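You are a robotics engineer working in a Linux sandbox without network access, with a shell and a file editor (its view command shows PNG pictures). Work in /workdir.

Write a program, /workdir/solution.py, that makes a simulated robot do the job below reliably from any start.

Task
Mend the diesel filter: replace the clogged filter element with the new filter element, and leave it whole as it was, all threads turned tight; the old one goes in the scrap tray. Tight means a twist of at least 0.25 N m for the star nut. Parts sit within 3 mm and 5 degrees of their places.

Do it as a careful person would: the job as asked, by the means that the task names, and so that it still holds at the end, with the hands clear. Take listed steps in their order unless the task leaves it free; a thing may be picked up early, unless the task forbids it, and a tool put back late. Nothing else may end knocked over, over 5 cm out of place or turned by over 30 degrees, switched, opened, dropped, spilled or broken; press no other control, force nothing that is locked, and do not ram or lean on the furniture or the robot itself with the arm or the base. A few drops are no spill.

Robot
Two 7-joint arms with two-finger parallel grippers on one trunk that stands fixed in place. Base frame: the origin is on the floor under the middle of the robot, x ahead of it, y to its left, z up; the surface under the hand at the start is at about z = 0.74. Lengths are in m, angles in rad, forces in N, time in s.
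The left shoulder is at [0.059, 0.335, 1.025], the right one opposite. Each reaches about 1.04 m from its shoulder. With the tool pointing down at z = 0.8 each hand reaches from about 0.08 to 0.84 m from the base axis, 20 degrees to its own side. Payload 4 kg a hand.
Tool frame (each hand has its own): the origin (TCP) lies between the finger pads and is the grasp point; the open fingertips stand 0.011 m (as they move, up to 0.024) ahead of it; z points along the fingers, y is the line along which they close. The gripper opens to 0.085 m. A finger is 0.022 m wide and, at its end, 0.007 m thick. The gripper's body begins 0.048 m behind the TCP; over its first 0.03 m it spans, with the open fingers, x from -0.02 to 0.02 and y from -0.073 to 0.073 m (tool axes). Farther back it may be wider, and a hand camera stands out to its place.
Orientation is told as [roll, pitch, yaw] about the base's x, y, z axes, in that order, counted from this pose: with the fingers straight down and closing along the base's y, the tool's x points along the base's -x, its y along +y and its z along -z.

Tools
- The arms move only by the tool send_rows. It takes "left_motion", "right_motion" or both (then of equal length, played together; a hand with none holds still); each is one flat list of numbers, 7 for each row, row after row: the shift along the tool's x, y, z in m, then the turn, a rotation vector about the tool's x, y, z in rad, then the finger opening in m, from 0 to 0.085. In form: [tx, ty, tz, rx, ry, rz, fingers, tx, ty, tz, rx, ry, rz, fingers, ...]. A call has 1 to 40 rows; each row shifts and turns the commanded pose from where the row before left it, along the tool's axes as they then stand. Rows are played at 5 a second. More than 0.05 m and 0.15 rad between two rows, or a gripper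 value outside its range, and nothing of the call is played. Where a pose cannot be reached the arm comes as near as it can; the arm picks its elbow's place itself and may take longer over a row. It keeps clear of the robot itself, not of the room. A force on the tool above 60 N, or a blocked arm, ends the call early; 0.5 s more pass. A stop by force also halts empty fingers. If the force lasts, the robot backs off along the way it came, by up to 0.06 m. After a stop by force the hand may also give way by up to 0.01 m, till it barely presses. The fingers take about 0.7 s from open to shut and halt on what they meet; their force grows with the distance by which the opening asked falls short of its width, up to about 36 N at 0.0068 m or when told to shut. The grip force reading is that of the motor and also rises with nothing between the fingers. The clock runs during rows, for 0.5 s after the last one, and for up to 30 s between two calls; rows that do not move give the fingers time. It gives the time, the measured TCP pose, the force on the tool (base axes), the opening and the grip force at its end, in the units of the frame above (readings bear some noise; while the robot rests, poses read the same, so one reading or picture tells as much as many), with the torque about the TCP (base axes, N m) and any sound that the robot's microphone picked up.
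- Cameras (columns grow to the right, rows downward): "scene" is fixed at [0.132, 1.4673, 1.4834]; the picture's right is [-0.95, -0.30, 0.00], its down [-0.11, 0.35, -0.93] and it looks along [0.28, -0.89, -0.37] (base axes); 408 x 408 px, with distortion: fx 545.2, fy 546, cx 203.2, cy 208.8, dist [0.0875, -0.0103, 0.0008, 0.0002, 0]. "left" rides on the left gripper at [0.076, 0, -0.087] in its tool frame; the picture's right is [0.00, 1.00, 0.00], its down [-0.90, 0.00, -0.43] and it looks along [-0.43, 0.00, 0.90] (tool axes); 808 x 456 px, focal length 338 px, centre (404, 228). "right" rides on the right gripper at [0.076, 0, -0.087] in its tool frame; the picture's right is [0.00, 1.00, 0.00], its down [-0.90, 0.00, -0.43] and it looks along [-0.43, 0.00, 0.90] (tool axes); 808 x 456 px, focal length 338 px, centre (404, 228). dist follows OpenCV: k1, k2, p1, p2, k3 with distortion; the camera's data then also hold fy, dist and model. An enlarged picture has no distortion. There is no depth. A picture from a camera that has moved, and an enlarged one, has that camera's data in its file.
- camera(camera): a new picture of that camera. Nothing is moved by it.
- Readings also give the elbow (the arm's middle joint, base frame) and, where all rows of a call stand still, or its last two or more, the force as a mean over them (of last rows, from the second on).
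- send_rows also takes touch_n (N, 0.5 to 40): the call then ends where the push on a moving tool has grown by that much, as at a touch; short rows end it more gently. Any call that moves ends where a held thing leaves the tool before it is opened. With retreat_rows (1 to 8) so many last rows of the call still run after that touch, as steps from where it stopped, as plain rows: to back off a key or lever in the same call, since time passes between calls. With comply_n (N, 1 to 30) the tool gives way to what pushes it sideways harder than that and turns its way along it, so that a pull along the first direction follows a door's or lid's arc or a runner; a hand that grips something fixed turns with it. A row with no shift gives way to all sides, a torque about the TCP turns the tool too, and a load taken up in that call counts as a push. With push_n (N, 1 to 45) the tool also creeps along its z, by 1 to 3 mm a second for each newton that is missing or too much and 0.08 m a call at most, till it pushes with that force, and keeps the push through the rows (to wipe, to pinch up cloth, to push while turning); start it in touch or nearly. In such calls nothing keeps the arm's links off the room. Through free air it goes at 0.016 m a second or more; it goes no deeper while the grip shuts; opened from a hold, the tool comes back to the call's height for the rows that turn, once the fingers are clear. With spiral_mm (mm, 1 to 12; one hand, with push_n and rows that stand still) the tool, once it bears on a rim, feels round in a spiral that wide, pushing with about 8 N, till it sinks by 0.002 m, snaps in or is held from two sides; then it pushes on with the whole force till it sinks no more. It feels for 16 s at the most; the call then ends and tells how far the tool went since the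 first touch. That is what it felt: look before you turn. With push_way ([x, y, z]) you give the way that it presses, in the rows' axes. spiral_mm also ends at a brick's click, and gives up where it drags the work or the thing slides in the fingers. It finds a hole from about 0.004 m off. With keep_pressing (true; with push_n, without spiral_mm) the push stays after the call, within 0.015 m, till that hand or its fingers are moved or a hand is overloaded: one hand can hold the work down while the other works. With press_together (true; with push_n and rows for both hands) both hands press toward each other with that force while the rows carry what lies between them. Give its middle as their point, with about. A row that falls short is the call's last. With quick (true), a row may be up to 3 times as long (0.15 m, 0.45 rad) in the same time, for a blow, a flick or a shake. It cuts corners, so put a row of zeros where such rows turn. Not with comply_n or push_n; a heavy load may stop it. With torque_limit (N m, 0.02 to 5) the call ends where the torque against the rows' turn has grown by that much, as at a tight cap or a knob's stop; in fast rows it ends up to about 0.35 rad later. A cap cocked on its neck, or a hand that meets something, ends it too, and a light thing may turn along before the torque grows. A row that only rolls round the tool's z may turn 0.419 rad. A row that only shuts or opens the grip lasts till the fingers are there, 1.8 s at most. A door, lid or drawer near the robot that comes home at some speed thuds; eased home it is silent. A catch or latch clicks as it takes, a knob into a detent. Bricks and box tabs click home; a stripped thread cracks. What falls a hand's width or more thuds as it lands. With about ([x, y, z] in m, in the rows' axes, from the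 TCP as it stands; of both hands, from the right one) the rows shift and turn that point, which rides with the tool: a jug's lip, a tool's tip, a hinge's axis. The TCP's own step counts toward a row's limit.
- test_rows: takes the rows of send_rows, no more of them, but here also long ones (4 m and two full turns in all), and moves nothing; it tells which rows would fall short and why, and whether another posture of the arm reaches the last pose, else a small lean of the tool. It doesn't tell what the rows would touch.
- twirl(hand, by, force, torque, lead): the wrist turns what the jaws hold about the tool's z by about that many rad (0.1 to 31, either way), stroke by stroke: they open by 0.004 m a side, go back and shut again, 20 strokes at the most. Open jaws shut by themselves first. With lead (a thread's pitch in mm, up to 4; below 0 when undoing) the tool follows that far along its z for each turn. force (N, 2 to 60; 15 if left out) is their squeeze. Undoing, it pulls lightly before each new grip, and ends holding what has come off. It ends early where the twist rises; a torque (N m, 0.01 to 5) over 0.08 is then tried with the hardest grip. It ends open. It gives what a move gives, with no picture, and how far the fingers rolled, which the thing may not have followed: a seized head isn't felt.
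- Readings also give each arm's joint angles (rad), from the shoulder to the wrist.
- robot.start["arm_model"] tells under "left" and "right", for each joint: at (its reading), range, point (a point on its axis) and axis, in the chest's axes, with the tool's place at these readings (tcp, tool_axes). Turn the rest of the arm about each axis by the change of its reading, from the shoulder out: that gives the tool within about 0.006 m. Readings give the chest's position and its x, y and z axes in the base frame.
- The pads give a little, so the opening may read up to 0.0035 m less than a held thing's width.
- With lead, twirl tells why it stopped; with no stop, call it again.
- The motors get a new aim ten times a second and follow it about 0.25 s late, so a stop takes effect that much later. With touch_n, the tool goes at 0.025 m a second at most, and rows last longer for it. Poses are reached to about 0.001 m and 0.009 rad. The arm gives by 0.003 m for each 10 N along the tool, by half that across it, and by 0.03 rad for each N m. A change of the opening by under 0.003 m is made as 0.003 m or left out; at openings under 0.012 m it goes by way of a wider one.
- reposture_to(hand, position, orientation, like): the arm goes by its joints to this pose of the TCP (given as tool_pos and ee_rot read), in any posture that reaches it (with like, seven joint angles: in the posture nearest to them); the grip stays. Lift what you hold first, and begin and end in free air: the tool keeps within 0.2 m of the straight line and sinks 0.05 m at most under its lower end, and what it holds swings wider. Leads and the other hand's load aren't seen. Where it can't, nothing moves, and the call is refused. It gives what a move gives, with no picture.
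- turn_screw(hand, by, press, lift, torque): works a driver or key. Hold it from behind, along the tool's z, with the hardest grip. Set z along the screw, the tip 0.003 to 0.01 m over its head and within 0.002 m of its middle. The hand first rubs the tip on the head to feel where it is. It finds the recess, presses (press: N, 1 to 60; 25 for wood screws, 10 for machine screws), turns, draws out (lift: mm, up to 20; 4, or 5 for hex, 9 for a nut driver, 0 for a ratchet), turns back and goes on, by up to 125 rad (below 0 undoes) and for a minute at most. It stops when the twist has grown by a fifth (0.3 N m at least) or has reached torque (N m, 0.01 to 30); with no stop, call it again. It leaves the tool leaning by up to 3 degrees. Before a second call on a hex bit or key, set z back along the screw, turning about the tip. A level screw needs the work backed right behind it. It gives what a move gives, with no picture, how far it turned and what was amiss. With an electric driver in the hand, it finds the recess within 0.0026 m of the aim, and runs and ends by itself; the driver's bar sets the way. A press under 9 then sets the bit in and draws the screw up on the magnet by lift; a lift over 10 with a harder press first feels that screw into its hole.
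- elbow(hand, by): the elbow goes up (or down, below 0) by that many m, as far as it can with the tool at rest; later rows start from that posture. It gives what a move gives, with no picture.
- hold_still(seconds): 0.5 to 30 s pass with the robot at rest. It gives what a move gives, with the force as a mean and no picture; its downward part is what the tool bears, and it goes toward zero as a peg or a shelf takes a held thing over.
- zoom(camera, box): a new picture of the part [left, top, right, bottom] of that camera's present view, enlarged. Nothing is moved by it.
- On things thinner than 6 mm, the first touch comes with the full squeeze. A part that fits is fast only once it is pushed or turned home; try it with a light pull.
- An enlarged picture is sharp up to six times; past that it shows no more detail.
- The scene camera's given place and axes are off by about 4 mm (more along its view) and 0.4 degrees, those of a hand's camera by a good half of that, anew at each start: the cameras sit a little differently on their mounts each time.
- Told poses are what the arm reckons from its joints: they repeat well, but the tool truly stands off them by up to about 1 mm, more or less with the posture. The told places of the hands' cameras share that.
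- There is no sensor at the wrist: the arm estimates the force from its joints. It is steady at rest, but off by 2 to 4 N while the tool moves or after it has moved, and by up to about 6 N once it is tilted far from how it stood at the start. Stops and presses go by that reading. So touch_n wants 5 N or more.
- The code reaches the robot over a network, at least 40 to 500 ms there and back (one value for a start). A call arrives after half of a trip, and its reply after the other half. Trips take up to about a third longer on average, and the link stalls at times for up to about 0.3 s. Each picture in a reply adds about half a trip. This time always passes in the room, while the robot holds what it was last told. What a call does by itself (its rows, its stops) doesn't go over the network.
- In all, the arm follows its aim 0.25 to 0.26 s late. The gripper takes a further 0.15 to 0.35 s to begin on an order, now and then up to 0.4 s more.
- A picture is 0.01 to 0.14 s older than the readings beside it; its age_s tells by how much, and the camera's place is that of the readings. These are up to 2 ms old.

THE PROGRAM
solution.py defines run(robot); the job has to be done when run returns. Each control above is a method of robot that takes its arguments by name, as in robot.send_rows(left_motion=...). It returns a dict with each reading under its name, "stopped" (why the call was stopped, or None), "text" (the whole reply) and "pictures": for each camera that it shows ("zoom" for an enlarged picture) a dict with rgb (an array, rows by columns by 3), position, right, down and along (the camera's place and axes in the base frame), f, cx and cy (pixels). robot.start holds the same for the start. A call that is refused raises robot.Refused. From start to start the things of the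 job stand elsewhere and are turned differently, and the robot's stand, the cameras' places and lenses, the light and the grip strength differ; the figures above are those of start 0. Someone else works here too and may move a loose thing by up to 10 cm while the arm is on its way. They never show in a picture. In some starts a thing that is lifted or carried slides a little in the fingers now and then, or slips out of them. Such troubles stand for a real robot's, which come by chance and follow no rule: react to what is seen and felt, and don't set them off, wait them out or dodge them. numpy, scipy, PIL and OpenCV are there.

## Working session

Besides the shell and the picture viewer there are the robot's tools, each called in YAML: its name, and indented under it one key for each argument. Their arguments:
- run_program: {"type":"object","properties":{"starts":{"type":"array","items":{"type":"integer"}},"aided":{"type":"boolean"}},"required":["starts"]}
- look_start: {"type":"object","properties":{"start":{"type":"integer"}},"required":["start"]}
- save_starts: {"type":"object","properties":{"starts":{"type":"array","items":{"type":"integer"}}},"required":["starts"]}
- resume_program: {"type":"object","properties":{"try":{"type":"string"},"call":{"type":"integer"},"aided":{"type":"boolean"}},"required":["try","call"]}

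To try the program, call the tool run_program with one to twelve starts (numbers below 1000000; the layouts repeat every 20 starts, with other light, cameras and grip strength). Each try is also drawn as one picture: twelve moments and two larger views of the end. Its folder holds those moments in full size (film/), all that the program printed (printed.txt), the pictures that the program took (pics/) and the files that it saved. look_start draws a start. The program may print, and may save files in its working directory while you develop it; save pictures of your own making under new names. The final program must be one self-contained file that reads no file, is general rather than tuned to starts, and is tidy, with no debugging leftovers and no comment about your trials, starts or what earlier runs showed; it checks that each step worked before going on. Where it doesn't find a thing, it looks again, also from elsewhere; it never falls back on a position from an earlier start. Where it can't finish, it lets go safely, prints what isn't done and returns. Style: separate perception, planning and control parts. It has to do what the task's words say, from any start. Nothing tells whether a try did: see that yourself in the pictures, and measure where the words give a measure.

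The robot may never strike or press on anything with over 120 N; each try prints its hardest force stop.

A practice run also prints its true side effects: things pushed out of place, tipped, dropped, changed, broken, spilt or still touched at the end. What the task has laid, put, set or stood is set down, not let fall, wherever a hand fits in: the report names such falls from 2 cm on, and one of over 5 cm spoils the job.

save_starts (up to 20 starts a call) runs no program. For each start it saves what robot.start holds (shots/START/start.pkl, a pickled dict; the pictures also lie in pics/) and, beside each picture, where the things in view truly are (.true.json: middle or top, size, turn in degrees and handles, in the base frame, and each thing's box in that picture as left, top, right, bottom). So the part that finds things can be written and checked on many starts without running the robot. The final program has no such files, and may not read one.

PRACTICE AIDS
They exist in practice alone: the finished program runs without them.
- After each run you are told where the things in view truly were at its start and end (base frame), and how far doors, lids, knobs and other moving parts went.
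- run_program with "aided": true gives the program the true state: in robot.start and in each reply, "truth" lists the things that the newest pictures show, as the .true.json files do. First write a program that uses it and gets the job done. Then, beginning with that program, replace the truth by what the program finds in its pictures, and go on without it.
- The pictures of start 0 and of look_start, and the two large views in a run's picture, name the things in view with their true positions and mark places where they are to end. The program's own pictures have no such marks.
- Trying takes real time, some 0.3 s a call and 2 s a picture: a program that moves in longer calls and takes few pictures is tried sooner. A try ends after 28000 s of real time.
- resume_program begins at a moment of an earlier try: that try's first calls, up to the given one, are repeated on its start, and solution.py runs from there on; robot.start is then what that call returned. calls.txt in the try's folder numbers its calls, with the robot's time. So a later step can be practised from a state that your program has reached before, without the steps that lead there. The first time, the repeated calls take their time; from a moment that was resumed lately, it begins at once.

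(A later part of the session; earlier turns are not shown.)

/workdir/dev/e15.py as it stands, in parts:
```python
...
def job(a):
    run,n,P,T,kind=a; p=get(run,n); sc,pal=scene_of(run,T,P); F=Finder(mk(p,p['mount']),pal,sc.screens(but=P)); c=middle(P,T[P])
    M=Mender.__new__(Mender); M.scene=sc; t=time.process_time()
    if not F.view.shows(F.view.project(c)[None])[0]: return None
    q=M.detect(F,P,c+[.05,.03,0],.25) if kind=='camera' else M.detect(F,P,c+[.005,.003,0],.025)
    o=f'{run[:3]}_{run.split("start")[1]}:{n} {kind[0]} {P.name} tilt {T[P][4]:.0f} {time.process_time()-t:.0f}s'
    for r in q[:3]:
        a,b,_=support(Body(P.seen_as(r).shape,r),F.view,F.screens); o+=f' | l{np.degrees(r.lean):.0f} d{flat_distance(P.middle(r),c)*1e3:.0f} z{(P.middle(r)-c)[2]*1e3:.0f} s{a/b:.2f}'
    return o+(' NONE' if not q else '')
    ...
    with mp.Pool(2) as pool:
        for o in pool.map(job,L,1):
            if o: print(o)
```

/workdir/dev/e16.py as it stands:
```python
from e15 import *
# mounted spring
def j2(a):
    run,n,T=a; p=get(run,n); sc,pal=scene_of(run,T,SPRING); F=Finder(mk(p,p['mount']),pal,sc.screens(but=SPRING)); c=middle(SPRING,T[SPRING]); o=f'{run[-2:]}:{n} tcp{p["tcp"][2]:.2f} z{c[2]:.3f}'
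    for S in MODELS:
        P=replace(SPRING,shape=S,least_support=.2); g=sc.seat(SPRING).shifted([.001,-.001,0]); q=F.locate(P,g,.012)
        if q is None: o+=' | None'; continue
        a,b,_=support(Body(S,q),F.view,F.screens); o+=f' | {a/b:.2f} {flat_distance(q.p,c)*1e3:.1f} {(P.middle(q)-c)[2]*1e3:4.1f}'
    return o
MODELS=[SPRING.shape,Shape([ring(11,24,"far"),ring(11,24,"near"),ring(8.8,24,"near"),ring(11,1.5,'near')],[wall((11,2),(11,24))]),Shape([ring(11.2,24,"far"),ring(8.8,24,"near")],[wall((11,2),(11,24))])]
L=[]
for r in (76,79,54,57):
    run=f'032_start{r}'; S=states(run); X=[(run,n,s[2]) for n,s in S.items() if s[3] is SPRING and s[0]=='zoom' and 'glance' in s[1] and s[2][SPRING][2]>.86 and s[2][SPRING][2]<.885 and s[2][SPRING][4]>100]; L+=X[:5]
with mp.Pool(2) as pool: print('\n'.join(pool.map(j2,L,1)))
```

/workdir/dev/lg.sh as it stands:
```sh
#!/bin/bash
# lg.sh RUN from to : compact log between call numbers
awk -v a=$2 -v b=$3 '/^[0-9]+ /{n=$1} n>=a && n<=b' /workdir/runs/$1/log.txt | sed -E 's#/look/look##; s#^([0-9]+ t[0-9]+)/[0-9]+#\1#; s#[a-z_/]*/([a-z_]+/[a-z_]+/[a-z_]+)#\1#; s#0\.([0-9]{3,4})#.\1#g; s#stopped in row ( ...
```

```bash
cd /workdir/dev; python3 - <<'E'
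s=open('e15.py').read()
s=s.replace('run,n,P,T,kind=a;','run,n,P,T,kind=L[a];').replace('pool.map(job,L,1)','pool.map(job,range(len(L)),1)'); open('e15.py','w').write(s)
s=open('e16.py').read()
s=s.replace('run,n,T=a;','run,n,T=L[a];').replace('pool.map(j2,L,1)','pool.map(j2,range(len(L)),1)'); open('e16.py','w').write(s)
E
python3 e15.py 032_55:plate:41,42,43,44,45,46,47,48,49,50; python3 e16.py
```

```text
032_55:41 z pressure plate tilt 68 2s | l111 d2 z-1 s0.90
032_55:42 c pressure plate tilt 68 2s | l110 d2 z-2 s0.83
032_55:43 c pressure plate tilt 68 2s NONE
032_55:44 c pressure plate tilt 68 2s | l69 d2 z-0 s0.77
032_55:45 c pressure plate tilt 68 2s | l110 d3 z-1 s0.80
032_55:46 c pressure plate tilt 68 3s NONE
032_55:47 c pressure plate tilt 68 2s | l69 d2 z-0 s0.82
032_55:48 c pressure plate tilt 68 1s | l89 d5 z1 s0.67
032_55:50 c pressure plate tilt 68 2s | l69 d4 z3 s0.82
76:66 tcp0.97 z0.875 | 0.85 2.8  4.0 | 0.85 2.8  3.9 | 0.95 2.4  2.6
76:71 tcp0.97 z0.875 | 0.85 2.4  3.5 | 0.90 2.4  3.5 | 0.95 2.1  2.5
76:72 tcp0.92 z0.875 | 0.79 2.6  2.0 | 0.82 2.9  1.8 | 0.95 2.9  1.7
76:74 tcp0.97 z0.875 | 0.84 2.5  3.6 | 0.88 2.5  3.6 | 0.95 2.0  2.0
76:80 tcp0.97 z0.875 | 0.85 2.8  3.8 | 0.85 2.8  3.9 | 0.93 2.3  2.3
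79:63 tcp0.97 z0.875 | 0.76 1.8  2.7 | 0.75 1.3  1.6 | 0.85 2.2  2.9
79:68 tcp0.97 z0.875 | 0.90 2.0  3.8 | 0.93 2.1  3.7 | 0.90 1.5  2.0
79:74 tcp0.97 z0.875 | 0.88 1.9  3.6 | 0.91 1.9  3.5 | 0.95 1.9  2.9
79:78 tcp0.90 z0.875 | 0.87 1.1  1.1 | 0.91 1.2  0.9 | 1.00 1.7  1.4
54:90 tcp0.97 z0.879 | 0.70 1.0 -3.5 | 0.69 1.1 -3.6 | 0.82 2.9 -0.6
54:95 tcp0.97 z0.879 | 0.74 1.2 -4.8 | 0.72 1.5 -5.7 | 0.85 2.8 -0.5
54:96 tcp0.92 z0.879 | 0.63 1.0 -2.8 | 0.73 1.6 -3.8 | 0.77 1.7 -2.6
54:98 tcp0.97 z0.879 | 0.59 0.8 -4.1 | 0.73 0.8 -4.1 | 0.85 2.8 -1.3
54:102 tcp0.97 z0.879 | 0.62 2.8 -0.6 | 0.74 1.4 -5.8 | 0.93 2.7 -0.9
57:98 tcp0.97 z0.875 | 0.88 1.4  4.1 | 0.87 1.3  4.0 | 0.98 1.3  2.9
57:103 tcp0.97 z0.875 | 0.85 1.3  4.0 | 0.85 1.3  3.9 | 0.93 1.3  3.1
57:104 tcp0.91 z0.875 | 0.85 1.3  1.2 | 0.91 1.3  1.6 | 0.95 1.5  2.1
57:106 tcp0.97 z0.875 | 0.86 1.6  4.7 | 0.85 1.6  4.8 | 0.90 1.5  3.5
57:107 tcp0.90 z0.875 | 0.86 1.5  1.1 | 0.90 1.5  1.2 | 0.90 1.7  0.4
```

```bash
cd /workdir; n=$(grep -B3 INJECT runs/032_start59/log.txt | grep -oE '^[0-9]+' | tail -1); dev/lg.sh 032_start59 $n 215 175 | grep -v "NONE near .* $\|test_rows\|tour/travel\|camera #" | head -90
```

```text
111 t242 pick/draw_off_stud/feel 34 {'touch_n': 12.0} p .5353 .0193 1.0212 r .000 -.548 -.084 F 0.6 -1.7 -1.7 Mz 0.2 w .0556 j7 2.204 j13 0.8 0.1
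INJECT clogged element 0
112 t244 carry/travel/move 4  p .5293 -.1267 1.0207 r .003 -.543 -.255 F -1.9 -1.5 0.0 Mz 0.3 w .066 j7 2.258 j13 0.9 0.0 heard: thud
113 t246 carry/travel/move 1  p .5296 -.1261 1.0211 r -.002 -.548 -.253 F -1.2 -1.6 0.0 Mz 0.21 w 0.0 j7 2.253 j13 0.9 0.0
>>> Trying again: a part slipped out of the fingers.
114 t247 regroup/set_fingers 1  p .5296 -.1261 1.0212 r -.002 -.548 -.253 F -1.0 -1.6 -0.2 Mz 0.19 w .0853 j7 2.253 j13 0.9 0.0
115 t249 regroup/wait hold_still {'seconds': 1.0} p .5296 -.1261 1.0212 r -.002 -.548 -.253 F -1.0 -1.7 0.1 Mz 0.23 w .0853 j7 2.253 j13 0.9 0.0
116 t254 follow_filter/travel/move 25  p .5353 .0203 1.0801 r 2.559 F -0.6 -2.3 -0.2 Mz -0.04 w .0853 j7 .133 j13 0.7 0.4
117 zoom #29 regroup/follow_filter
  T clogged element .775 -0.12 .777 -180.0 90
  T scrap tray .535 -.249 .756 -90.0 0
  locate filter bowl 0.5s .5359 .0193 .7525 yaw 0.4 lean 0.0 moved 0.7 -0.3 0.5 m 190 err 0.9 -0.7 0.5
  locate clogged element 0.2s .5356 .0037 .7612 yaw -0.0 lean 0.0 moved 5.2 130.1 9.2 m 24 err -239.4 123.7 24.2
  locate clogged element 0.1s .5353 .0144 .7791 yaw -0.0 lean 0.0 moved 0.1 -5.2 1.1 m 15 err -239.7 134.4 42.1
  locate clogged element 0.1s .5267 .0026 .7688 yaw -0.0 lean 1.0 moved -3.8 129.1 16.8 m 20 err -247.6 122.6 31.8
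  locate clogged element 0.2s .5411 .0266 .7580 yaw -0.0 lean 0.0 moved 41.1 -73.4 -5.0 m 31 err -233.9 146.6 21.0
  locate clogged element 4.1s .4730 .3429 .7803 yaw 90.5 lean 101.2 moved 63.0 -57.1 0.6 m 19 err -302.3 502.2 -4.5
136 zoom #39 regroup/search/scan
  locate clogged element 3.5s .4954 .1842 .7786 yaw -87.9 lean 86.6 moved -164.6 -15.8 -1.1 m 31 err -278.1 264.3 4.0
141 zoom #42 regroup/search/scan
  locate clogged element 3.5s .7616 .2626 .7701 yaw 0.7 lean 81.4 moved 101.6 62.6 -9.6 m 30 err 26.1 383.1 -0.9
144 zoom #44 regroup/search/scan
  locate clogged element 0.7s .7898 .2349 .7708 yaw 89.6 lean 95.0 moved 28.7 -28.3 3.1 m 16 err 15.1 394.7 -9.7
145 t361 scrap/travel/move 19  p .4492 -.1404 1.0814 r -.004 .309 2.255 F -1.0 -0.9 -0.6 Mz 0.09 w .0853 j7 .098 j13 1.0 0.2
146 zoom #45 scrap/sight/glance
  locate scrap tray 0.2s .5352 -.2482 .7514 yaw 0.3 lean 0.0 moved -0.0 -3.2 -0.1 m 53 err 0.2 0.8 -4.6
147 zoom #46 is_scrapped/sight/glance
  locate clogged element 3.8s .7628 .2587 .7694 yaw 0.6 lean 83.9 moved 12.9 23.8 1.7 m 27 err 27.6 379.1 -3.3
151 zoom #49 sight/search/scan
  locate clogged element 3.3s .9478 .0490 .7659 yaw 41.4 lean 88.7 moved 197.9 -185.9 -1.8 m 30 err 202.7 195.5 -10.2
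156 zoom #52 sight/search/scan
  locate clogged element 0.5s .9490 .0470 .7649 yaw 41.0 lean 88.1 moved 11.3 -28.5 -2.8 m 31 err 204.1 193.3 -10.8
  locate clogged element 0.0s .9485 .0473 .7654 yaw 41.0 lean 88.4 moved 0.7 -1.7 -0.5 m 29 err 203.6 193.6 -10.4
157 t398 hover_over/travel/move 36  p .8599 .1488 .9755 r -.001 -.551 .257 F 1.3 -3.0 0.5 Mz 0.39 w .0853 j7 2.524 j13 0.4 0.1
158 t400 approach/hover_over/set_fingers 1  p .8598 .1487 .9752 r -.001 -.551 .257 F 1.2 -2.9 0.6 Mz 0.36 w .0785 j7 2.524 j13 0.4 0.1
159 zoom #53 hover_over/sight/glance
  locate clogged element 1.4s .7759 -.1586 .7784 yaw 91.7 lean 86.9 moved -133.1 -205.5 10.7 m 88 err -0.0 1.4 3.5
163 zoom #56 sight/search/scan
  locate clogged element 0.6s .7788 -.0863 .7627 yaw -90.3 lean 87.3 moved 43.8 32.4 -5.0 m 52 err 3.6 -6.2 -12.4
  locate clogged element 0.0s .7754 -.1591 .7785 yaw 91.1 lean 87.8 moved -0.4 -0.6 0.1 m 70 err -0.3 0.8 3.0
164 t417 hover_over/travel/move 30  p .7675 -.0775 .9745 r -.003 -.548 -.028 F -0.3 -1.8 0.1 Mz 0.27 w .0785 j7 2.489 j13 0.7 0.1
165 zoom #57 hover_over/sight/glance
  locate clogged element 0.9s .7824 -.1629 .7650 yaw 89.7 lean 91.9 moved 47.0 -3.7 -2.7 m 64 err 7.6 -2.9 -13.3
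167 zoom #59 hover_over/sight/scan
  locate clogged element 0.6s .7810 -.1611 .7673 yaw 90.4 lean 90.4 moved 38.4 -38.2 -0.4 m 56 err 5.8 -1.1 -10.0
  locate clogged element 0.1s .7821 -.1625 .7656 yaw 89.6 lean 91.8 moved -0.3 0.4 0.6 m 49 err 7.4 -2.5 -12.6
170 t431 hover_over/travel/move 22  p .7491 -.0585 .9749 r -.002 -.548 .218 F 0.6 -3.9 0.1 Mz 0.41 w .0785 j7 2.218 j13 0.7 0.1
171 zoom #61 hover_over/sight/glance
  locate clogged element 0.3s .7830 -.1658 .7664 yaw 90.1 lean 90.8 moved 2.0 -4.7 -1.8 m 63 err 8.0 -5.8 -11.1
175 t439 stand_up/travel/move 31  p .7717 -.0676 .8409 r .007 .902 1.813 F -0.6 -0.2 0.3 Mz -0.03 w .0785 j7 1.585 j13 0.1 -0.3
176 t442 lower_round/lower_to/feel 8 {'touch_n': 6.0} p .7714 -.0682 .8115 r .005 .902 1.814 F 0.6 0.7 1.4 Mz -0.2 w .0785 j7 1.625 j13 0.1 -0.3
177 t444 lower_round/lower_to/feel 16 {'touch_n': 6.0} p .7754 -.0884 .7929 r .002 .901 1.813 F -1.4 1.4 1.2 Mz -0.09 w .078 j7 1.604 j13 0.2 -0.3 STOP9 touch
178 t445 lower_round/lower_to/feel 9 {'touch_n': 6.0} p .7772 -.0901 .7939 r -.007 .903 1.812 F -2.7 0.3 2.6 Mz -0.03 w .078 j7 1.602 j13 0.2 -0.3 STOP3 touch
>>> Trying again: the fingers met something on the way to the clogged element.
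179 t446 regroup/set_fingers 1  p .7769 -.0907 .7935 r -.007 .902 1.808 F -2.4 -1.0 4.1 Mz -0.01 w .0853 j7 1.604 j13 0.2 -0.3
180 t448 regroup/wait hold_still {'seconds': 1.0} p .7770 -.0906 .7934 r -.009 .902 1.808 F -2.5 -0.9 4.2 Mz 0.0 w .0853 j7 1.604 j13 0.2 -0.3
181 t450 regroup/rise_to/move 9  p .7783 -.0904 .9691 r -.007 .902 1.810 F 0.7 -0.8 0.8 Mz -0.1 w .0853 j7 1.318 j13 0.2 -0.2
182 t454 scrap/travel/move 13  p .4489 -.1399 1.0810 r .005 .307 2.251 F -0.8 -1.4 2.0 Mz 0.12 w .0853 j7 .127 j13 1.0 0.3
183 zoom #62 scrap/sight/glance
  locate scrap tray 0.2s .5352 -.2483 .7512 yaw 0.3 lean 0.0 moved 0.0 -0.1 -0.2 m 53 err 0.2 0.7 -4.8
184 zoom #63 is_scrapped/sight/glance
  T clogged element .787 -.125 .768 -178.0 91
  locate clogged element 0.2s .7863 -.1638 .7674 yaw 91.5 lean 88.9 moved 3.3 2.0 -1.4 m 62 err -1.7 1.2 0.2
185 t460 hover_over/travel/move 24  p .7697 -.0749 .9745 r .002 -.548 -.028 F 0.4 -1.2 -1.1 Mz 0.32 w .0853 j7 2.48 j13 0.6 0.0
186 t461 approach/hover_over/set_fingers 1  p .7696 -.0749 .9743 r .002 -.548 -.026 F 0.4 -1.4 -0.9 Mz 0.3 w .078 j7 2.478 j13 0.6 0.0
187 zoom #64 hover_over/sight/glance
  locate clogged element 0.3s .7878 -.1664 .7678 yaw 91.5 lean 89.6 moved 1.5 -2.5 0.1 m 56 err -0.2 -1.4 0.0
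190 t473 hover_over/travel/move 23  p .7571 -.0654 .9743 r .004 -.546 .127 F 1.6 -1.4 -0.1 Mz 0.32 w .078 j7 2.311 j13 0.7 0.1
191 zoom #66 hover_over/sight/glance
  locate clogged element 0.3s .7883 -.1666 .7672 yaw 91.2 lean 89.5 moved 0.5 -0.2 -0.5 m 68 err 0.4 -1.6 -0.4
194 t480 stand_up/travel/move 30  p .7752 -.0907 .8498 r .012 .749 1.840 F -1.2 -0.3 -0.2 Mz 0.09 w .078 j7 1.276 j13 0.3 -0.2
195 t482 lower_round/lower_to/feel 8 {'touch_n': 6.0} p .7747 -.0914 .8197 r .012 .749 1.842 F -0.6 -0.9 1.5 Mz 0.13 w .078 j7 1.309 j13 0.3 -0.2
196 t486 lower_round/lower_to/feel 16 {'touch_n': 6.0} p .7809 -.1174 .7937 r .004 .749 1.834 F -1.5 -1.7 2.9 Mz -0.08 w .078 j7 1.272 j13 0.3 -0.2 STOP12 touch
197 t487 lower_round/lower_to/feel 6 {'touch_n': 6.0} p .7815 -.1161 .7936 r -.002 .750 1.834 F -3.4 -1.7 2.4 Mz 0.11 w .0785 j7 1.279 j13 0.3 -0.2 STOP3 touch
>>> Trying again: the fingers met something on the way to the clogged element.
198 t488 regroup/set_fingers 1  p .7802 -.1164 .7927 r .009 .749 1.841 F -3.9 -0.9 3.2 Mz 0.15 w .0853 j7 1.272 j13 0.3 -0.2
199 t489 regroup/wait hold_still {'seconds': 1.0} p .7802 -.1164 .7927 r .009 .749 1.841 F -3.7 -0.7 3.3 Mz 0.12 w .0853 j7 1.272 j13 0.3 -0.2
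200 t492 regroup/rise_to/move 9  p .7825 -.1156 .9682 r .011 .749 1.841 F 0.6 0.6 2.0 Mz -0.19 w .0853 j7 1.004 j13 0.3 -0.1
201 t495 scrap/travel/move 13  p .4496 -.1393 1.0817 r .009 .307 2.255 F 0.0 -1.1 0.0 Mz 0.0 w .0853 j7 .093 j13 1.0 0.2
202 zoom #67 scrap/sight/glance
  locate scrap tray 0.2s .5349 -.2482 .7515 yaw 0.3 lean 0.0 moved -0.2 0.1 0.3 m 53 err -0.1 0.8 -4.5
203 zoom #68 is_scrapped/sight/glance
  T clogged element .788 -.125 .768 -179.0 90
  locate clogged element 0.2s .7855 -.1637 .7685 yaw 91.2 lean 89.3 moved -2.8 2.9 0.8 m 81 err -3.3 1.3 1.0
204 t501 hover_over/travel/move 23  p .7531 -.0608 .9745 r .005 -.543 .171 F 1.1 -0.7 -0.3 Mz 0.24 w .0853 j7 2.253 j13 0.7 0.0
205 t502 approach/hover_over/set_fingers 1  p .7531 -.0609 .9742 r .005 -.543 .171 F 0.9 -1.0 -0.2 Mz 0.28 w .0785 j7 2.251 j13 0.7 0.0
206 zoom #69 hover_over/sight/glance
  locate clogged element 0.3s .7885 -.1663 .7675 yaw 91.2 lean 89.8 moved 3.0 -2.6 -1.0 m 59 err -0.3 -1.3 -0.4
209 t514 hover_over/travel/move 23  p .7571 -.0641 .9742 r .003 -.543 .127 F 0.5 -1.6 -0.1 Mz 0.2 w .0785 j7 2.307 j13 0.7 0.1
210 zoom #71 hover_over/sight/glance
```

```bash
cd /workdir; ls; ls src dev; wc -l src/*; cat dev/build.sh
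```

```text
__pycache__
data
dev
pics
runs
shots
solution.py
src
start0
tab.py
dev:
base.py
build.sh
c1.py
c2.py
c3.py
c4.py
col.pkl
col.py
consts18.py
crop.py
ds.py
e1.py
e10.py
e11.py
e12.py
e13.py
e14.py
e15.py
e16.py
e2.py
e3.py
e4.py
e5.py
e6.py
e7.py
e8.py
e9.py
fal.py
geo.json
geo1.py
geo2.py
h1.py
inject.py
lg.sh
lib.py
mkinj.py
mock.py
mock0.py
mockall.sh
mont.py
mounts.pkl
mv.py
old1
old2
old3
old4
old5
old6
rect.py
sh.py
sm.sh
starts.py
sub.py
t1.py
t10.py
t2.py
t3.py
t4.py
t5.py
t6.py
t7.py
t8.py
t9.py
trace.py
tw.py
v.py

src:
a_geometry.py
b_models.py
c_perception.py
d_planning.py
e_control.py
f_job.py
  102 src/a_geometry.py
  237 src/b_models.py
  390 src/c_perception.py
  346 src/d_planning.py
  178 src/e_control.py
  626 src/f_job.py
 1879 total
#!/bin/bash
# build.sh [dev] [out]: concatenates src/*.py (and the tracing tail) into solution.py
cd /workdir; out=${2:-solution.py}
cat src/[a-f]_*.py > $out
[ "$1" = dev ] && cat dev/trace.py >> $out
python3 -m py_compile $out && wc -l $out
```

```bash
cd /workdir; cat src/f_job*
```

```text
# ======================================================================================
# The job
# ======================================================================================

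ATTEMPTS = 6
CARRY_STEP = 0.042      # per row
TOUCH = 6.0             # N
NUT_PRESS = 2 * MM      # bearing down on the nut keeps the filter from turning with it
WANTED_TWIST = 0.5      # N m; tight is 0.25, and the reading is coarse
LEAST_TWIST = 0.33
CLOCKWISE, ANTICLOCKWISE = 1, -1


class Mender:
    """Takes the filter apart, changes its element and puts it together, checking each step."""

    def __init__(self, robot):
        self.arm, self.spare_arm = Arm(robot, "left"), Arm(robot, "right")
        self.eye = Eye(robot, self.arm)
        self.scene = None
        self.held, self.in_hand = None, None
        self.lost = {}
        self.idle_twists = [0.0]    # what the arm reads after turning a nut that runs freely

    def steps(self):
        return [("find the filter, the new element and the tray", self.survey),
                ("take off the star nut", lambda: self.take_off(NUT)),
                ("take off the dome", lambda: self.take_off(DOME)),
                ("take off the pressure plate with its spring", lambda: self.take_off(PLATE)),
                ("put the clogged element in the scrap tray", self.scrap),
                ("fit the new element", lambda: self.put_on(NEW_ELEMENT)),
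                ("fit the pressure plate", lambda: self.put_on(PLATE)),
                ("see that the spring sits on the pressure plate", self.fit_spring),
                ("fit the dome", lambda: self.put_on(DOME)),
                ("screw the star nut tight", self.fasten),
                ("check that the clogged element is still in the tray", self.scrap)]

    def attempt(self, step):
        """Does a step, and begins it anew after a setback; after every second one, with a fresh grip."""
        reason = None
        if self.scene:
            self.scene.obstacles.clear()
        for trial in range(ATTEMPTS):
            try:
                if trial:
                    print(f"Trying again: {reason}.")
                    self.regroup()
                    if trial % 2 == 0:
                        self.park()
                return step()
            except Setback as setback:
                reason = setback
        raise Unfinished(reason)

    def regroup(self):
        """Gets the hand clear after a setback. A loose part that is still held stays in it."""
        if self.carries():
            return self.arm.rise_to(self.safe_height)
        if self.held is not None:
            self.lost[self.held] = self.foot
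        self.held = None
        self.arm.set_fingers(FULL_OPENING)
        self.arm.wait(1.0)
        self.arm.unwind()
        self.arm.rise_to(self.safe_height)
        if self.lost:
            self.follow_filter()
        for part, near in list(self.lost.items()):
            self.search(part, near)
            del self.lost[part]
            for other, pose in self.scene.loose(but=part):
                if flat_distance(pose.p, self.scene.places[part].p) < 0.15:
                    self.sight(other)

    def withdraw(self):
        """Sets down what is held, if that can be done, and takes the hand up and away."""
        try:
            if self.carries():
                self.attempt(self.park)
        finally:
            if self.carries():
                self.arm.feel(self.arm.aim.shifted(-0.25 * UP), TOUCH)
            self.held = None
            self.arm.set_fingers(FULL_OPENING)
            self.arm.unwind()
            self.arm.rise_to(0.98)
            self.arm.move(within_reach(self.arm.aim.at_height(1.1)))

    # ---- Looking ---------------------------------------------------------------------

    def look(self, part, close_on=None):
        """A Finder for a new picture in which to seek the part, enlarged round a pose if given."""
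        screens = self.scene.screens(but=part) if self.scene else []
        if self.held not in (None, part):
            screens.append(Body(self.held.shape, self.arm.pose @ self.in_hand))
        return self.eye.look(screens, close_on and Body(part.shape, close_on))

    def glance(self, part, radius=12 * MM):
        """Seeks the part close to its known pose and records it. Gives its pose, or None."""
        known = self.scene.places[part]
        pose = self.look(part, known).locate(part, known, radius, NUT.period / 2)
        if pose is None:
            return None
        self.scene.record(part, pose)
        return self.scene.places[part]

    def detect(self, finder, part, near, radius, hint=None):
        """The poses that the picture allows for the part, on the stud or loose, the likeliest first."""
        found = finder.locate_loose(part, near, radius, self.scene.floor)
        found.append(hint and finder.locate(part, hint, 6 * MM, 0.15))
        if part.seat and flat_distance(near, self.scene.filter.p) < radius:
            for lift in np.arange(0, BOWL.height - part.seat, 7.5 * MM):
                pose = finder.locate(part, self.scene.seat(part).shifted(lift * UP), 4 * MM, TURN)
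                if pose is not None and flat_distance(pose.p, self.scene.filter.p) < 4 * MM:
                    found.append(pose)
        return finder.ranked(part, found, lambda pose: self.scene.credit(part, pose))

    def scan(self, part, near, radius):
        """Seeks the part round this place, makes sure by an enlarged picture and records it."""
        for guess in self.detect(self.look(part), part, near, radius)[:3]:
            for pose in self.detect(self.look(part, guess), part, part.middle(guess), 25 * MM, guess):
                self.scene.record(part, pose)
                return pose
        return None

    def tour(self, near):
        """Takes the camera to one viewpoint after another: round this place, then over the bench."""
        for point in ([] if near is None else [near]) + sweep_points():
            for tool in viewpoints(point):
                if self.held is not None:
                    tool = within_reach(Pose(tool.p, rotation((tool.yaw - self.arm.aim.yaw) * UP) @ self.arm.aim.R))
                self.arm.travel(tool, self.safe_height)
                yield point

    def search(self, part, near):
        """Looks for a part from elsewhere, and records it."""
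        if not any(self.scan(part, point, 0.25) for point in self.tour(near)):
            raise Unfinished(f"the {part.name} was not found")

    def sight(self, part):
        """Updates a part's pose: from where the hand is if it can, else from elsewhere."""
        if self.glance(part) is not None:
            return
        if part in self.scene.mounted:
            self.sight_filter()
        if self.scan(part, self.scene.places[part].p, 0.14) is None:
            self.search(part, self.scene.places[part].p)

    def sight_filter(self):
        """Updates the filter's pose. Tells whether it still stood about where it was."""
        whole, known = assembly(self.scene.mounted), self.scene.filter
        pose = self.look(BOWL, known).locate(whole, known, 12 * MM, 0.3)
        pose = pose or self.look(BOWL).locate(whole, known, 0.14, TURN)
        self.scene.move_filter(pose or self.search_filter(whole, known.p))
        return pose is not None and flat_distance(pose.p, known.p) < 12 * MM

    def follow_filter(self):
        """Looks whether the filter was pushed along, and updates its pose if so."""
        known = self.scene.filter
        self.arm.travel(next(viewpoints(known.p)), self.safe_height)
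        pose = self.look(BOWL, known).locate(assembly(self.scene.mounted), known, 60 * MM, 0.5)
        if pose is not None and flat_distance(pose.p, known.p) > 3 * MM:
            self.scene.move_filter(pose)

    def filter_in_place(self):
        """Whether the base plate's colour shows where it was, as far as that is in sight."""
        seen, blue = self.look(BOWL).share("blue", self.scene.filter.to_world(BOWL.patch))
        return blue >= 0.6 * seen - 0.05

    def search_filter(self, whole, near):
        for point in self.tour(near):
            pose = self.look(BOWL).locate(whole, Pose(at_height(point, BOARD_TOP)), 0.3, TURN)
            if pose is not None:
                return pose
        raise Unfinished("the filter was not found")

    def sight_held(self):
        """Measures how the held part lies in the fingers."""
        tool = self.arm.pose
        guess = tool @ self.in_hand
        finder = self.eye.look(close_on=Body(self.held.shape, guess))
        pose = finder.locate_held(self.held, guess, tool.R[:, 1])
        if pose is not None:
            self.in_hand = tool.inverse() @ pose
        elif not self.grips(self.held):
            raise Setback(f"the {self.held.name} is no longer in the fingers")

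    def survey(self):
        first = Finder(self.eye.first, self.eye.palette)
        self.arm.unwind()
        self.spare_arm.unwind()
        if self.scene is None:
            whole = assembly([OLD_ELEMENT, PLATE, DOME, NUT])
            pose = first.locate(whole, Pose(at_height(sweep_points()[0], BOARD_TOP)), 0.45, TURN)
            self.scene = Scene((pose or self.search_filter(whole, None)).at_height(BOARD_TOP))
            self.spare_arm.move(aside_pose(self.scene, self.spare_arm.turn))
        scene = self.scene
        self.calibrate()
        self.find_board(first)
        for part in (NEW_ELEMENT, TRAY):
            first.screens = scene.screens(but=part)
            poses = self.detect(first, part, scene.filter.p, 0.42)
            if poses:
                scene.record(part, poses[0])
            else:
                self.search(part, scene.filter.p)

    def calibrate(self):
        scene, sightings = self.scene, []
        for tool in calibration_poses(scene):
            self.arm.travel(tool, self.safe_height)
            finder = self.look(BOWL, scene.filter)
            pose = finder.locate(assembly(scene.mounted), scene.filter, 25 * MM, 0.1)
            if pose is None:
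                self.sight_filter()
                raise Setback("the filter wasn't where it was seen")
            sightings.append((finder, pose))
        scene.move_filter(self.eye.calibrate(sightings, scene.mounted, BOARD_TOP))

    def find_board(self, first):
        guess = self.scene.filter.at_height(BENCH_HEIGHT)
        for finder in chain([first], self.overviews()):
            self.scene.board = finder.locate(BOARD, guess, 0.18, 0.08)
            if self.scene.board is not None:
                return self.eye.palette.adapt(finder.view, self.scene.board)
        raise Unfinished("the board under the filter was not found")

    def overviews(self):
        """New pictures of the filter's surroundings, for as long as more are asked for."""
        return (self.look(BOARD) for _ in self.tour(self.scene.filter.p))

    # ---- Picking up and setting down -------------------------------------------------

    @property
    def safe_height(self):
        """The height of the TCP at which the hand and its load pass over the filter."""
        if self.held is None:
            return 0.97
        return self.scene.stud_tip[2] + self.held.clearance - (self.arm.aim.R @ self.in_hand.p)[2]

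    @property
    def foot(self):
        return self.arm.pose.to_world(self.in_hand.p)

    def grips(self, part):
        return self.arm.opening == 0 and abs(self.arm.width - part.grip_width) < 4 * MM

    def carries(self):
        return self.held is not None and self.grips(self.held) and self.held not in self.scene.mounted

    def hover_over(self, part, wanted_turn):
        """Brings the open hand above the part, following it if it was moved. Gives the wrist's turn."""
        for _ in range(ATTEMPTS):
            expected = self.scene.places[part]
            turn, _ = choose_turn(self.scene, part, expected, wanted_turn)
            self.arm.travel(within_reach(grasp_pose(part, expected, turn).at_height(0.975)), self.safe_height)
            self.arm.unwind()
            self.arm.set_fingers(open_width(part))
            self.sight(part)
            if np.linalg.norm(self.scene.places[part].p - expected.p) < 12 * MM and self.arm.aim.p[2] < 0.98:
                return turn
        raise Setback(f"the hand didn't get above the {part.name}")

    def approach(self, part, wanted_turn):
        """Hovers over the part, after making it stand where it can be taken. Gives the wrist's turn."""
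        for _ in range(ATTEMPTS):
            turn = self.hover_over(part, wanted_turn)
            pose = self.scene.places[part]
            turn, gap = choose_turn(self.scene, part, pose, turn)
            if part in self.scene.mounted or (gap > 0 and pose.lean < 0.1):
                return turn
            self.stand_up(part)
        raise Unfinished(f"the {part.name} doesn't stand where the hand can take it")

    def lower_to(self, target, allowance, force=TOUCH, step=4 * MM):
        """Lowers the tool gently to this pose. Tells whether it got to within the allowance."""
        for _ in range(4):
            before = self.arm.pose.p[2]
            touched = self.arm.feel(target, force, step)
            reached = self.arm.pose.p[2]
            if not touched or reached < target.p[2] + allowance:
                return True
            if before - reached < 1.5 * MM:
                break
        return False

    def lower_round(self, part, tool):
        """Lowers the open fingers to this pose, and notes where they were if they meet something."""
        if not self.lower_to(tool, 3 * MM):
            tips = self.arm.pose.to_world([(0, side * (self.arm.width / 2 + 3 * MM), 10 * MM) for side in (1, -1)])
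            self.scene.obstacles += [(x, y, MM, z) for x, y, z in tips]
            raise Setback(f"the fingers met something on the way to the {part.name}")

    def grasp(self, part, wanted_turn):
        """Lowers the open fingers round the part, centres them by a last look and shuts them."""
        turn = self.approach(part, wanted_turn)
        tool = grasp_pose(part, self.scene.places[part], turn)
        self.arm.travel(tool.at_height(np.clip(tool.p[2] + 30 * MM, 0.86, self.arm.aim.p[2])), self.safe_height, 0.025)
        self.lower_round(part, tool)
        pose = self.glance(part, 8 * MM)
        if pose is None:
            raise Setback(f"the {part.name} isn't between the fingers")
        self.arm.move(grasp_pose(part, pose, self.arm.turn))
        self.shut_on(part)
        self.held, self.in_hand = part, pose_in_hand(part, pose, self.arm.pose)

    def shut_on(self, part):
        self.arm.set_fingers(0.0)
        if not self.grips(part):
            raise Setback(f"the fingers didn't get hold of the {part.name}")

    def pick(self, part, wanted_turn):
        """Takes the part from wherever it is, and lifts it clear."""
        if self.held is part:
            return
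        self.park()
        if part is NUT and part in self.scene.mounted:
            self.unscrew()
        else:
            self.grasp(part, wanted_turn)
        on_stud = part in self.scene.mounted
        self.scene.remove(part)
        if on_stud:
            self.draw_off_stud()
        else:
            self.arm.move(self.arm.aim.shifted(20 * MM * UP), step=0.01)
        if not self.grips(part):
            raise Setback(f"the {part.name} didn't come up with the hand")

    def draw_off_stud(self):
        clear = self.arm.aim.at_height(self.safe_height)
        for _ in range(3):
            if not self.arm.feel(clear, 2 * TOUCH, step=5 * MM):
                return
        self.scene.record(self.held, self.arm.pose @ self.in_hand)
        raise Setback(f"the {self.held.name} stuck on the stud")

    def release(self):
        self.arm.set_fingers(open_width(self.held))
        self.held = None

    def carry(self, foot, turn):
        """Brings the held part, upright, to where its foot is at this point."""
        self.arm.travel(carrying_pose(self.held, self.in_hand, foot, turn), self.safe_height, CARRY_STEP)

    def set_down(self, spot, turn):
        """From just above the spot, stands the held part on it. Tells whether the way was free."""
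        part = self.held
        self.sight_held()
        self.carry(at_height(spot, self.foot[2]), turn)
        if not self.lower_to(carrying_pose(part, self.in_hand, spot - 15 * MM * UP, turn), 21 * MM):
            return False
        self.scene.record(part, Pose.upright(self.foot, (self.arm.pose @ self.in_hand).yaw))
        self.release()
        self.arm.move(drawn_back(self.arm.aim), step=0.02)
        return True

    def free_spots(self, part):
        for overview in self.overviews():
            spots = parking_spots(self.scene, part, overview)
            if spots:
                return spots
        raise Unfinished(f"no free place was seen for the {part.name}")

    def park(self, spot=None):
        """Stands the held part on this spot, or on one that it looks for."""
        part = self.held
        if part is None:
            return
        spot = self.free_spots(part)[0] if spot is None else spot
        turn, _ = choose_turn(self.scene, part, Pose(spot), self.arm.turn)
        self.carry(spot + 25 * MM * UP, turn)
        if not self.set_down(spot, turn):
            self.scene.obstacles.append((*spot[:2], 30 * MM, self.foot[2]))
            raise Setback(f"something was in the way of the {part.name}")
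        self.sight(part)

    def put_aside(self, part):
        spot = self.free_spots(part)[0]
        self.pick(part, choose_turn(self.scene, part, Pose(spot), 0.0)[0])
        self.park(spot)

    def take_off(self, part):
        if part in self.scene.mounted or self.held is part:
            self.put_aside(part)

    def scrap(self):
        """Stands the clogged element in the tray, unless it is seen there."""
        scene = self.scene
        if self.held is None:
            self.arm.travel(next(viewpoints(scene.places[TRAY].p)), self.safe_height)
            self.sight(TRAY)
            if OLD_ELEMENT not in scene.mounted and self.is_scrapped():
                return
        self.pick(OLD_ELEMENT, TRAY_TURN)
        for _ in range(3):
            self.carry(scrap_spot(scene) + 45 * MM * UP, TRAY_TURN)
            self.sight(TRAY)
            if flat_distance(scrap_spot(scene), self.foot) < 15 * MM:
                break
        else:
            raise Setback("the clogged element didn't get above the tray")
        if not self.set_down(scrap_spot(scene), TRAY_TURN):
            raise Setback("something was in the way over the tray")
        if not self.is_scrapped():
            raise Setback("the clogged element isn't in the tray")

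    def is_scrapped(self):
        self.sight(OLD_ELEMENT)
        return self.scene.is_scrapped()

    # ---- Parts that have fallen ------------------------------------------------------

    def stand_up(self, part):
        """Moves a loose part to a free spot and tips it towards upright, then sees how it rests."""
        spots = self.free_spots(part)
        self.hover_over(part, 0.0)
        plan = self.choose_tipping(part, spots)
        if plan is None:
            return self.make_room(part)
        grasp, put = plan
        self.arm.set_fingers(open_width(part.fallen))
        self.arm.travel(drawn_back(grasp).shifted(30 * MM * UP), TIPPING_HEIGHT)
        self.lower_round(part, drawn_back(grasp))
        self.lower_round(part, grasp)
        self.lost[part] = put.p
        self.scene.remove(part)
        self.shut_on(part.fallen)
        try:
            self.arm.move(grasp.shifted(20 * MM * UP), step=0.01)
            self.arm.travel(put.shifted(25 * MM * UP), TIPPING_HEIGHT)
        finally:
            if self.grips(part.fallen):
                self.lower_to(self.arm.aim.at_height(put.p[2] - 10 * MM), 15 * MM, step=3 * MM)
        self.regroup()

    def choose_tipping(self, part, spots):
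        """The best grasp and setting-down pose for tipping the part that the arm can reach, or None."""
        for grasp, puts in islice(tipping_plans(self.scene, part, spots), 40):
            way_in = [*route(self.arm.aim, drawn_back(grasp), TIPPING_HEIGHT), grasp]
            if puts and self.arm.can_move(*way_in):
                for put in puts[:8]:
                    if self.arm.can_move(*way_in, *route(grasp, put, TIPPING_HEIGHT)):
                        return grasp, put
        return None

    def make_room(self, part):
        neighbours = movable_neighbours(self.scene, part)
        if not neighbours:
            raise Unfinished(f"the {part.name} lies where the hand can't take it")
        self.put_aside(neighbours[0])

    # ---- Putting parts on the stud ---------------------------------------------------

    def sight_stud(self, part, turn):
        """Measures where the stud is, with the hand turned as it will be for this part."""
        for _ in range(ATTEMPTS):
            self.arm.travel(stud_view(self.scene, part, turn, self.held is not None), self.safe_height)
            if self.sight_filter():
                return
        raise Setback("the filter wasn't found at rest")

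    def start_on_stud(self, part, wanted_turn):
        """Fetches the part and lowers it until the stud's tip has entered its hole."""
        turn = wanted_turn
        if self.held is not part:
            turn, _ = choose_turn(self.scene, part, self.scene.places[part], wanted_turn)
        for trial in range(4):
            self.sight_stud(part, turn)
            self.pick(part, turn)
            if self.enter_stud(part, turn, groping=trial > 0) and (trial or self.filter_in_place()):
                return
            self.arm.rise_to(self.safe_height)
        raise Setback(f"the {part.name} didn't go on the stud")

    def enter_stud(self, part, turn, groping):
        tip = self.scene.stud_tip
        self.carry(tip + part.clearance * UP, turn)
        self.sight_held()
        self.carry(tip + 5 * MM * UP, turn)
        entered = tip - (part.mouth + (1.7 * MM if part is NUT else 6 * MM)) * UP
        target = carrying_pose(part, self.in_hand, entered - 6 * MM * UP, turn)
        if self.lower_to(target, 6 * MM, TOUCH - 1, step=4 * MM if part.mouth else 2 * MM):
            return True
        if groping:
            self.arm.feel_for_hole()
        return self.foot[2] < entered[2]

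    def put_on(self, part):
        scene = self.scene
        if not scene.is_seated(part):
            self.start_on_stud(part, 0.0)
            self.lower_to_seat(part)
            scene.record(part, scene.seat(part))
            self.release()
            self.arm.move(self.arm.aim.at_height(0.97), step=0.02)
            self.sight(part)
        if not scene.is_seated(part):
            raise Setback(f"the {part.name} isn't down on its seat")

    def lower_to_seat(self, part):
        """Takes the part down the stud. One that lands on a rim is eased, to centre itself when let go."""
        seated = self.arm.pose.p[2] - self.foot[2] + self.scene.seat(part).p[2]
        palm_over_stud = self.scene.stud_tip[2] - 45 * MM
        if not self.lower_to(self.arm.aim.at_height(max(seated - 5 * MM, palm_over_stud)), 18 * MM, step=3 * MM):
            raise Setback(f"the {part.name} stuck on the stud")
        if self.arm.pose.p[2] > max(seated, palm_over_stud) + 4 * MM:
            self.arm.move(self.arm.aim.shifted(2 * MM * UP))

    def fit_spring(self):
        """The spring travels on its plate. If it has come off, it is found and put back."""
        if self.held is None and SPRING not in self.scene.places:
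            self.hover_over(PLATE, self.arm.turn)
            plate = self.scene.places[PLATE]
            seen, brass = self.look(PLATE, plate).share("brass", plate.to_world(SPRING_COIL))
            if brass < 0.8 * seen:
                return
            self.search(SPRING, plate.p)
        self.put_on(SPRING)
        self.scene.remove(SPRING)

    # ---- The star nut ----------------------------------------------------------------

    @property
    def nut_height(self):
        """How far above its seat the nut was last seen."""
        return self.scene.places[NUT].p[2] - self.scene.seat(NUT).p[2]

    @property
    def nut_axis(self):
        return self.in_hand.p * [1, 1, 0]

    def grip_nut(self, way):
        """Grips the nut on the stud, with the wrist wound back for a stroke that way."""
        if self.held is NUT and abs(self.in_hand.p[0]) > 2.5 * MM:
            self.release()
        if self.held is not NUT:
            return self.grasp(NUT, way * GRASP_TURN)
        self.arm.set_fingers(open_width(NUT))
        self.arm.roll(-way * NUT.period * ((WRIST_TURN - way * self.arm.turn) // NUT.period), self.nut_axis)
        pose = self.glance(NUT, 8 * MM)
        if pose is None or flat_distance(pose.p, self.foot) > 5 * MM:
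            raise Setback("the star nut isn't between the fingers")
        if abs(self.arm.aim.p[2] - pose.p[2] - NUT.grip_height) > 2 * MM:
            self.arm.move(self.arm.aim.at_height(pose.p[2] + NUT.grip_height))
        self.shut_on(NUT)
        self.in_hand.p[2] = self.arm.pose.p[2] - pose.p[2]

    def stroke_left(self, way):
        return min(way * self.arm.turn + WRIST_TURN - 0.15, 4 * NUT.period)

    def turn_nut(self, angle, press=NUT_PRESS, **options):
        """Turns the held nut along its thread, clockwise above 0. Tells whether its twist rose."""
        return self.arm.roll(angle, self.nut_axis, NUT_PITCH * angle / TURN, press, **options)

    def thread_holds(self):
        """Pulls lightly at the held nut. Tells whether it stayed on the stud."""
        at_rest = self.arm.aim
        holds = self.arm.feel(at_rest.shifted(7 * MM * UP), TOUCH - 1, step=1.5 * MM)
        if holds:
            self.arm.move(at_rest)
        return holds

    def unscrew(self):
        """Turns the nut until it comes off with a light pull, and ends holding it."""
        for _ in range(14):
            self.grip_nut(ANTICLOCKWISE)
            self.turn_nut(-self.stroke_left(ANTICLOCKWISE))
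            if self.nut_height > NUT_TRAVEL - 2 * MM and not self.thread_holds():
                return
        raise Unfinished("the star nut didn't come off")

    def fasten(self):
        scene = self.scene
        if NUT not in scene.mounted:
            self.start_on_stud(NUT, GRASP_TURN)
            scene.record(NUT, self.arm.pose @ self.in_hand)
            self.turn_nut(self.stroke_left(CLOCKWISE))
            if not self.thread_holds():
                scene.remove(NUT)
                raise Setback("the star nut didn't catch its thread")
        if not any(self.screw_stroke() for _ in range(16)):
            raise Unfinished("the star nut didn't get tight")
        self.release()
        self.arm.move(self.arm.aim.shifted(45 * MM * UP), step=0.015)
        self.sight(NUT)
        if not scene.is_seated(NUT):
            raise Unfinished("the star nut is tight before it is down on the dome")

    def screw_stroke(self):
        """One clockwise stroke of the wrist, slow near the seat. Tells whether it left the nut tight."""
        self.grip_nut(CLOCKWISE)
        pace = dict(step=0.135, torque_limit=0.35) if self.nut_height < 2.2 * MM else dict(torque_limit=0.5)
        while self.stroke_left(CLOCKWISE) > 0.1 and self.turn_nut(self.stroke_left(CLOCKWISE), **pace):
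            if self.tighten():
                return True
        self.idle_twists.append(self.arm.twist)
        return False

    def tighten(self):
        """Turns on in small steps while the twist rises. Tells whether the nut is tight."""
        self.arm.move(self.arm.aim.at_height(self.arm.aim.p[2] - NUT_PRESS))
        idle, twists = max(np.median(self.idle_twists), 0.0), [0.0]
        while len(twists) < 9 and not (len(twists) > 4 and max(twists[-3:]) < 0.2):
            self.turn_nut(0.04, press=0.0)
            twists.append(self.arm.twist - idle)
            if min(twists[-2:]) > WANTED_TWIST:
                return True
        self.arm.move(self.arm.aim.shifted(NUT_PRESS * UP))
        return np.mean(twists[-3:]) > LEAST_TWIST


def run(robot):
    mender = Mender(robot)
    steps = mender.steps()
    try:
        while steps:
            mender.attempt(steps[0][1])
            steps.pop(0)
        print("The filter is mended.")
    except (Unfinished, Setback, robot.Refused) as problem:
        print(f"Stopped: {problem}. Not done: {'; '.join(name for name, _ in steps)}.")
    try:
        mender.withdraw()
    except (Unfinished, Setback, robot.Refused) as problem:
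        print(f"The hand may not be clear: {problem}.")
```

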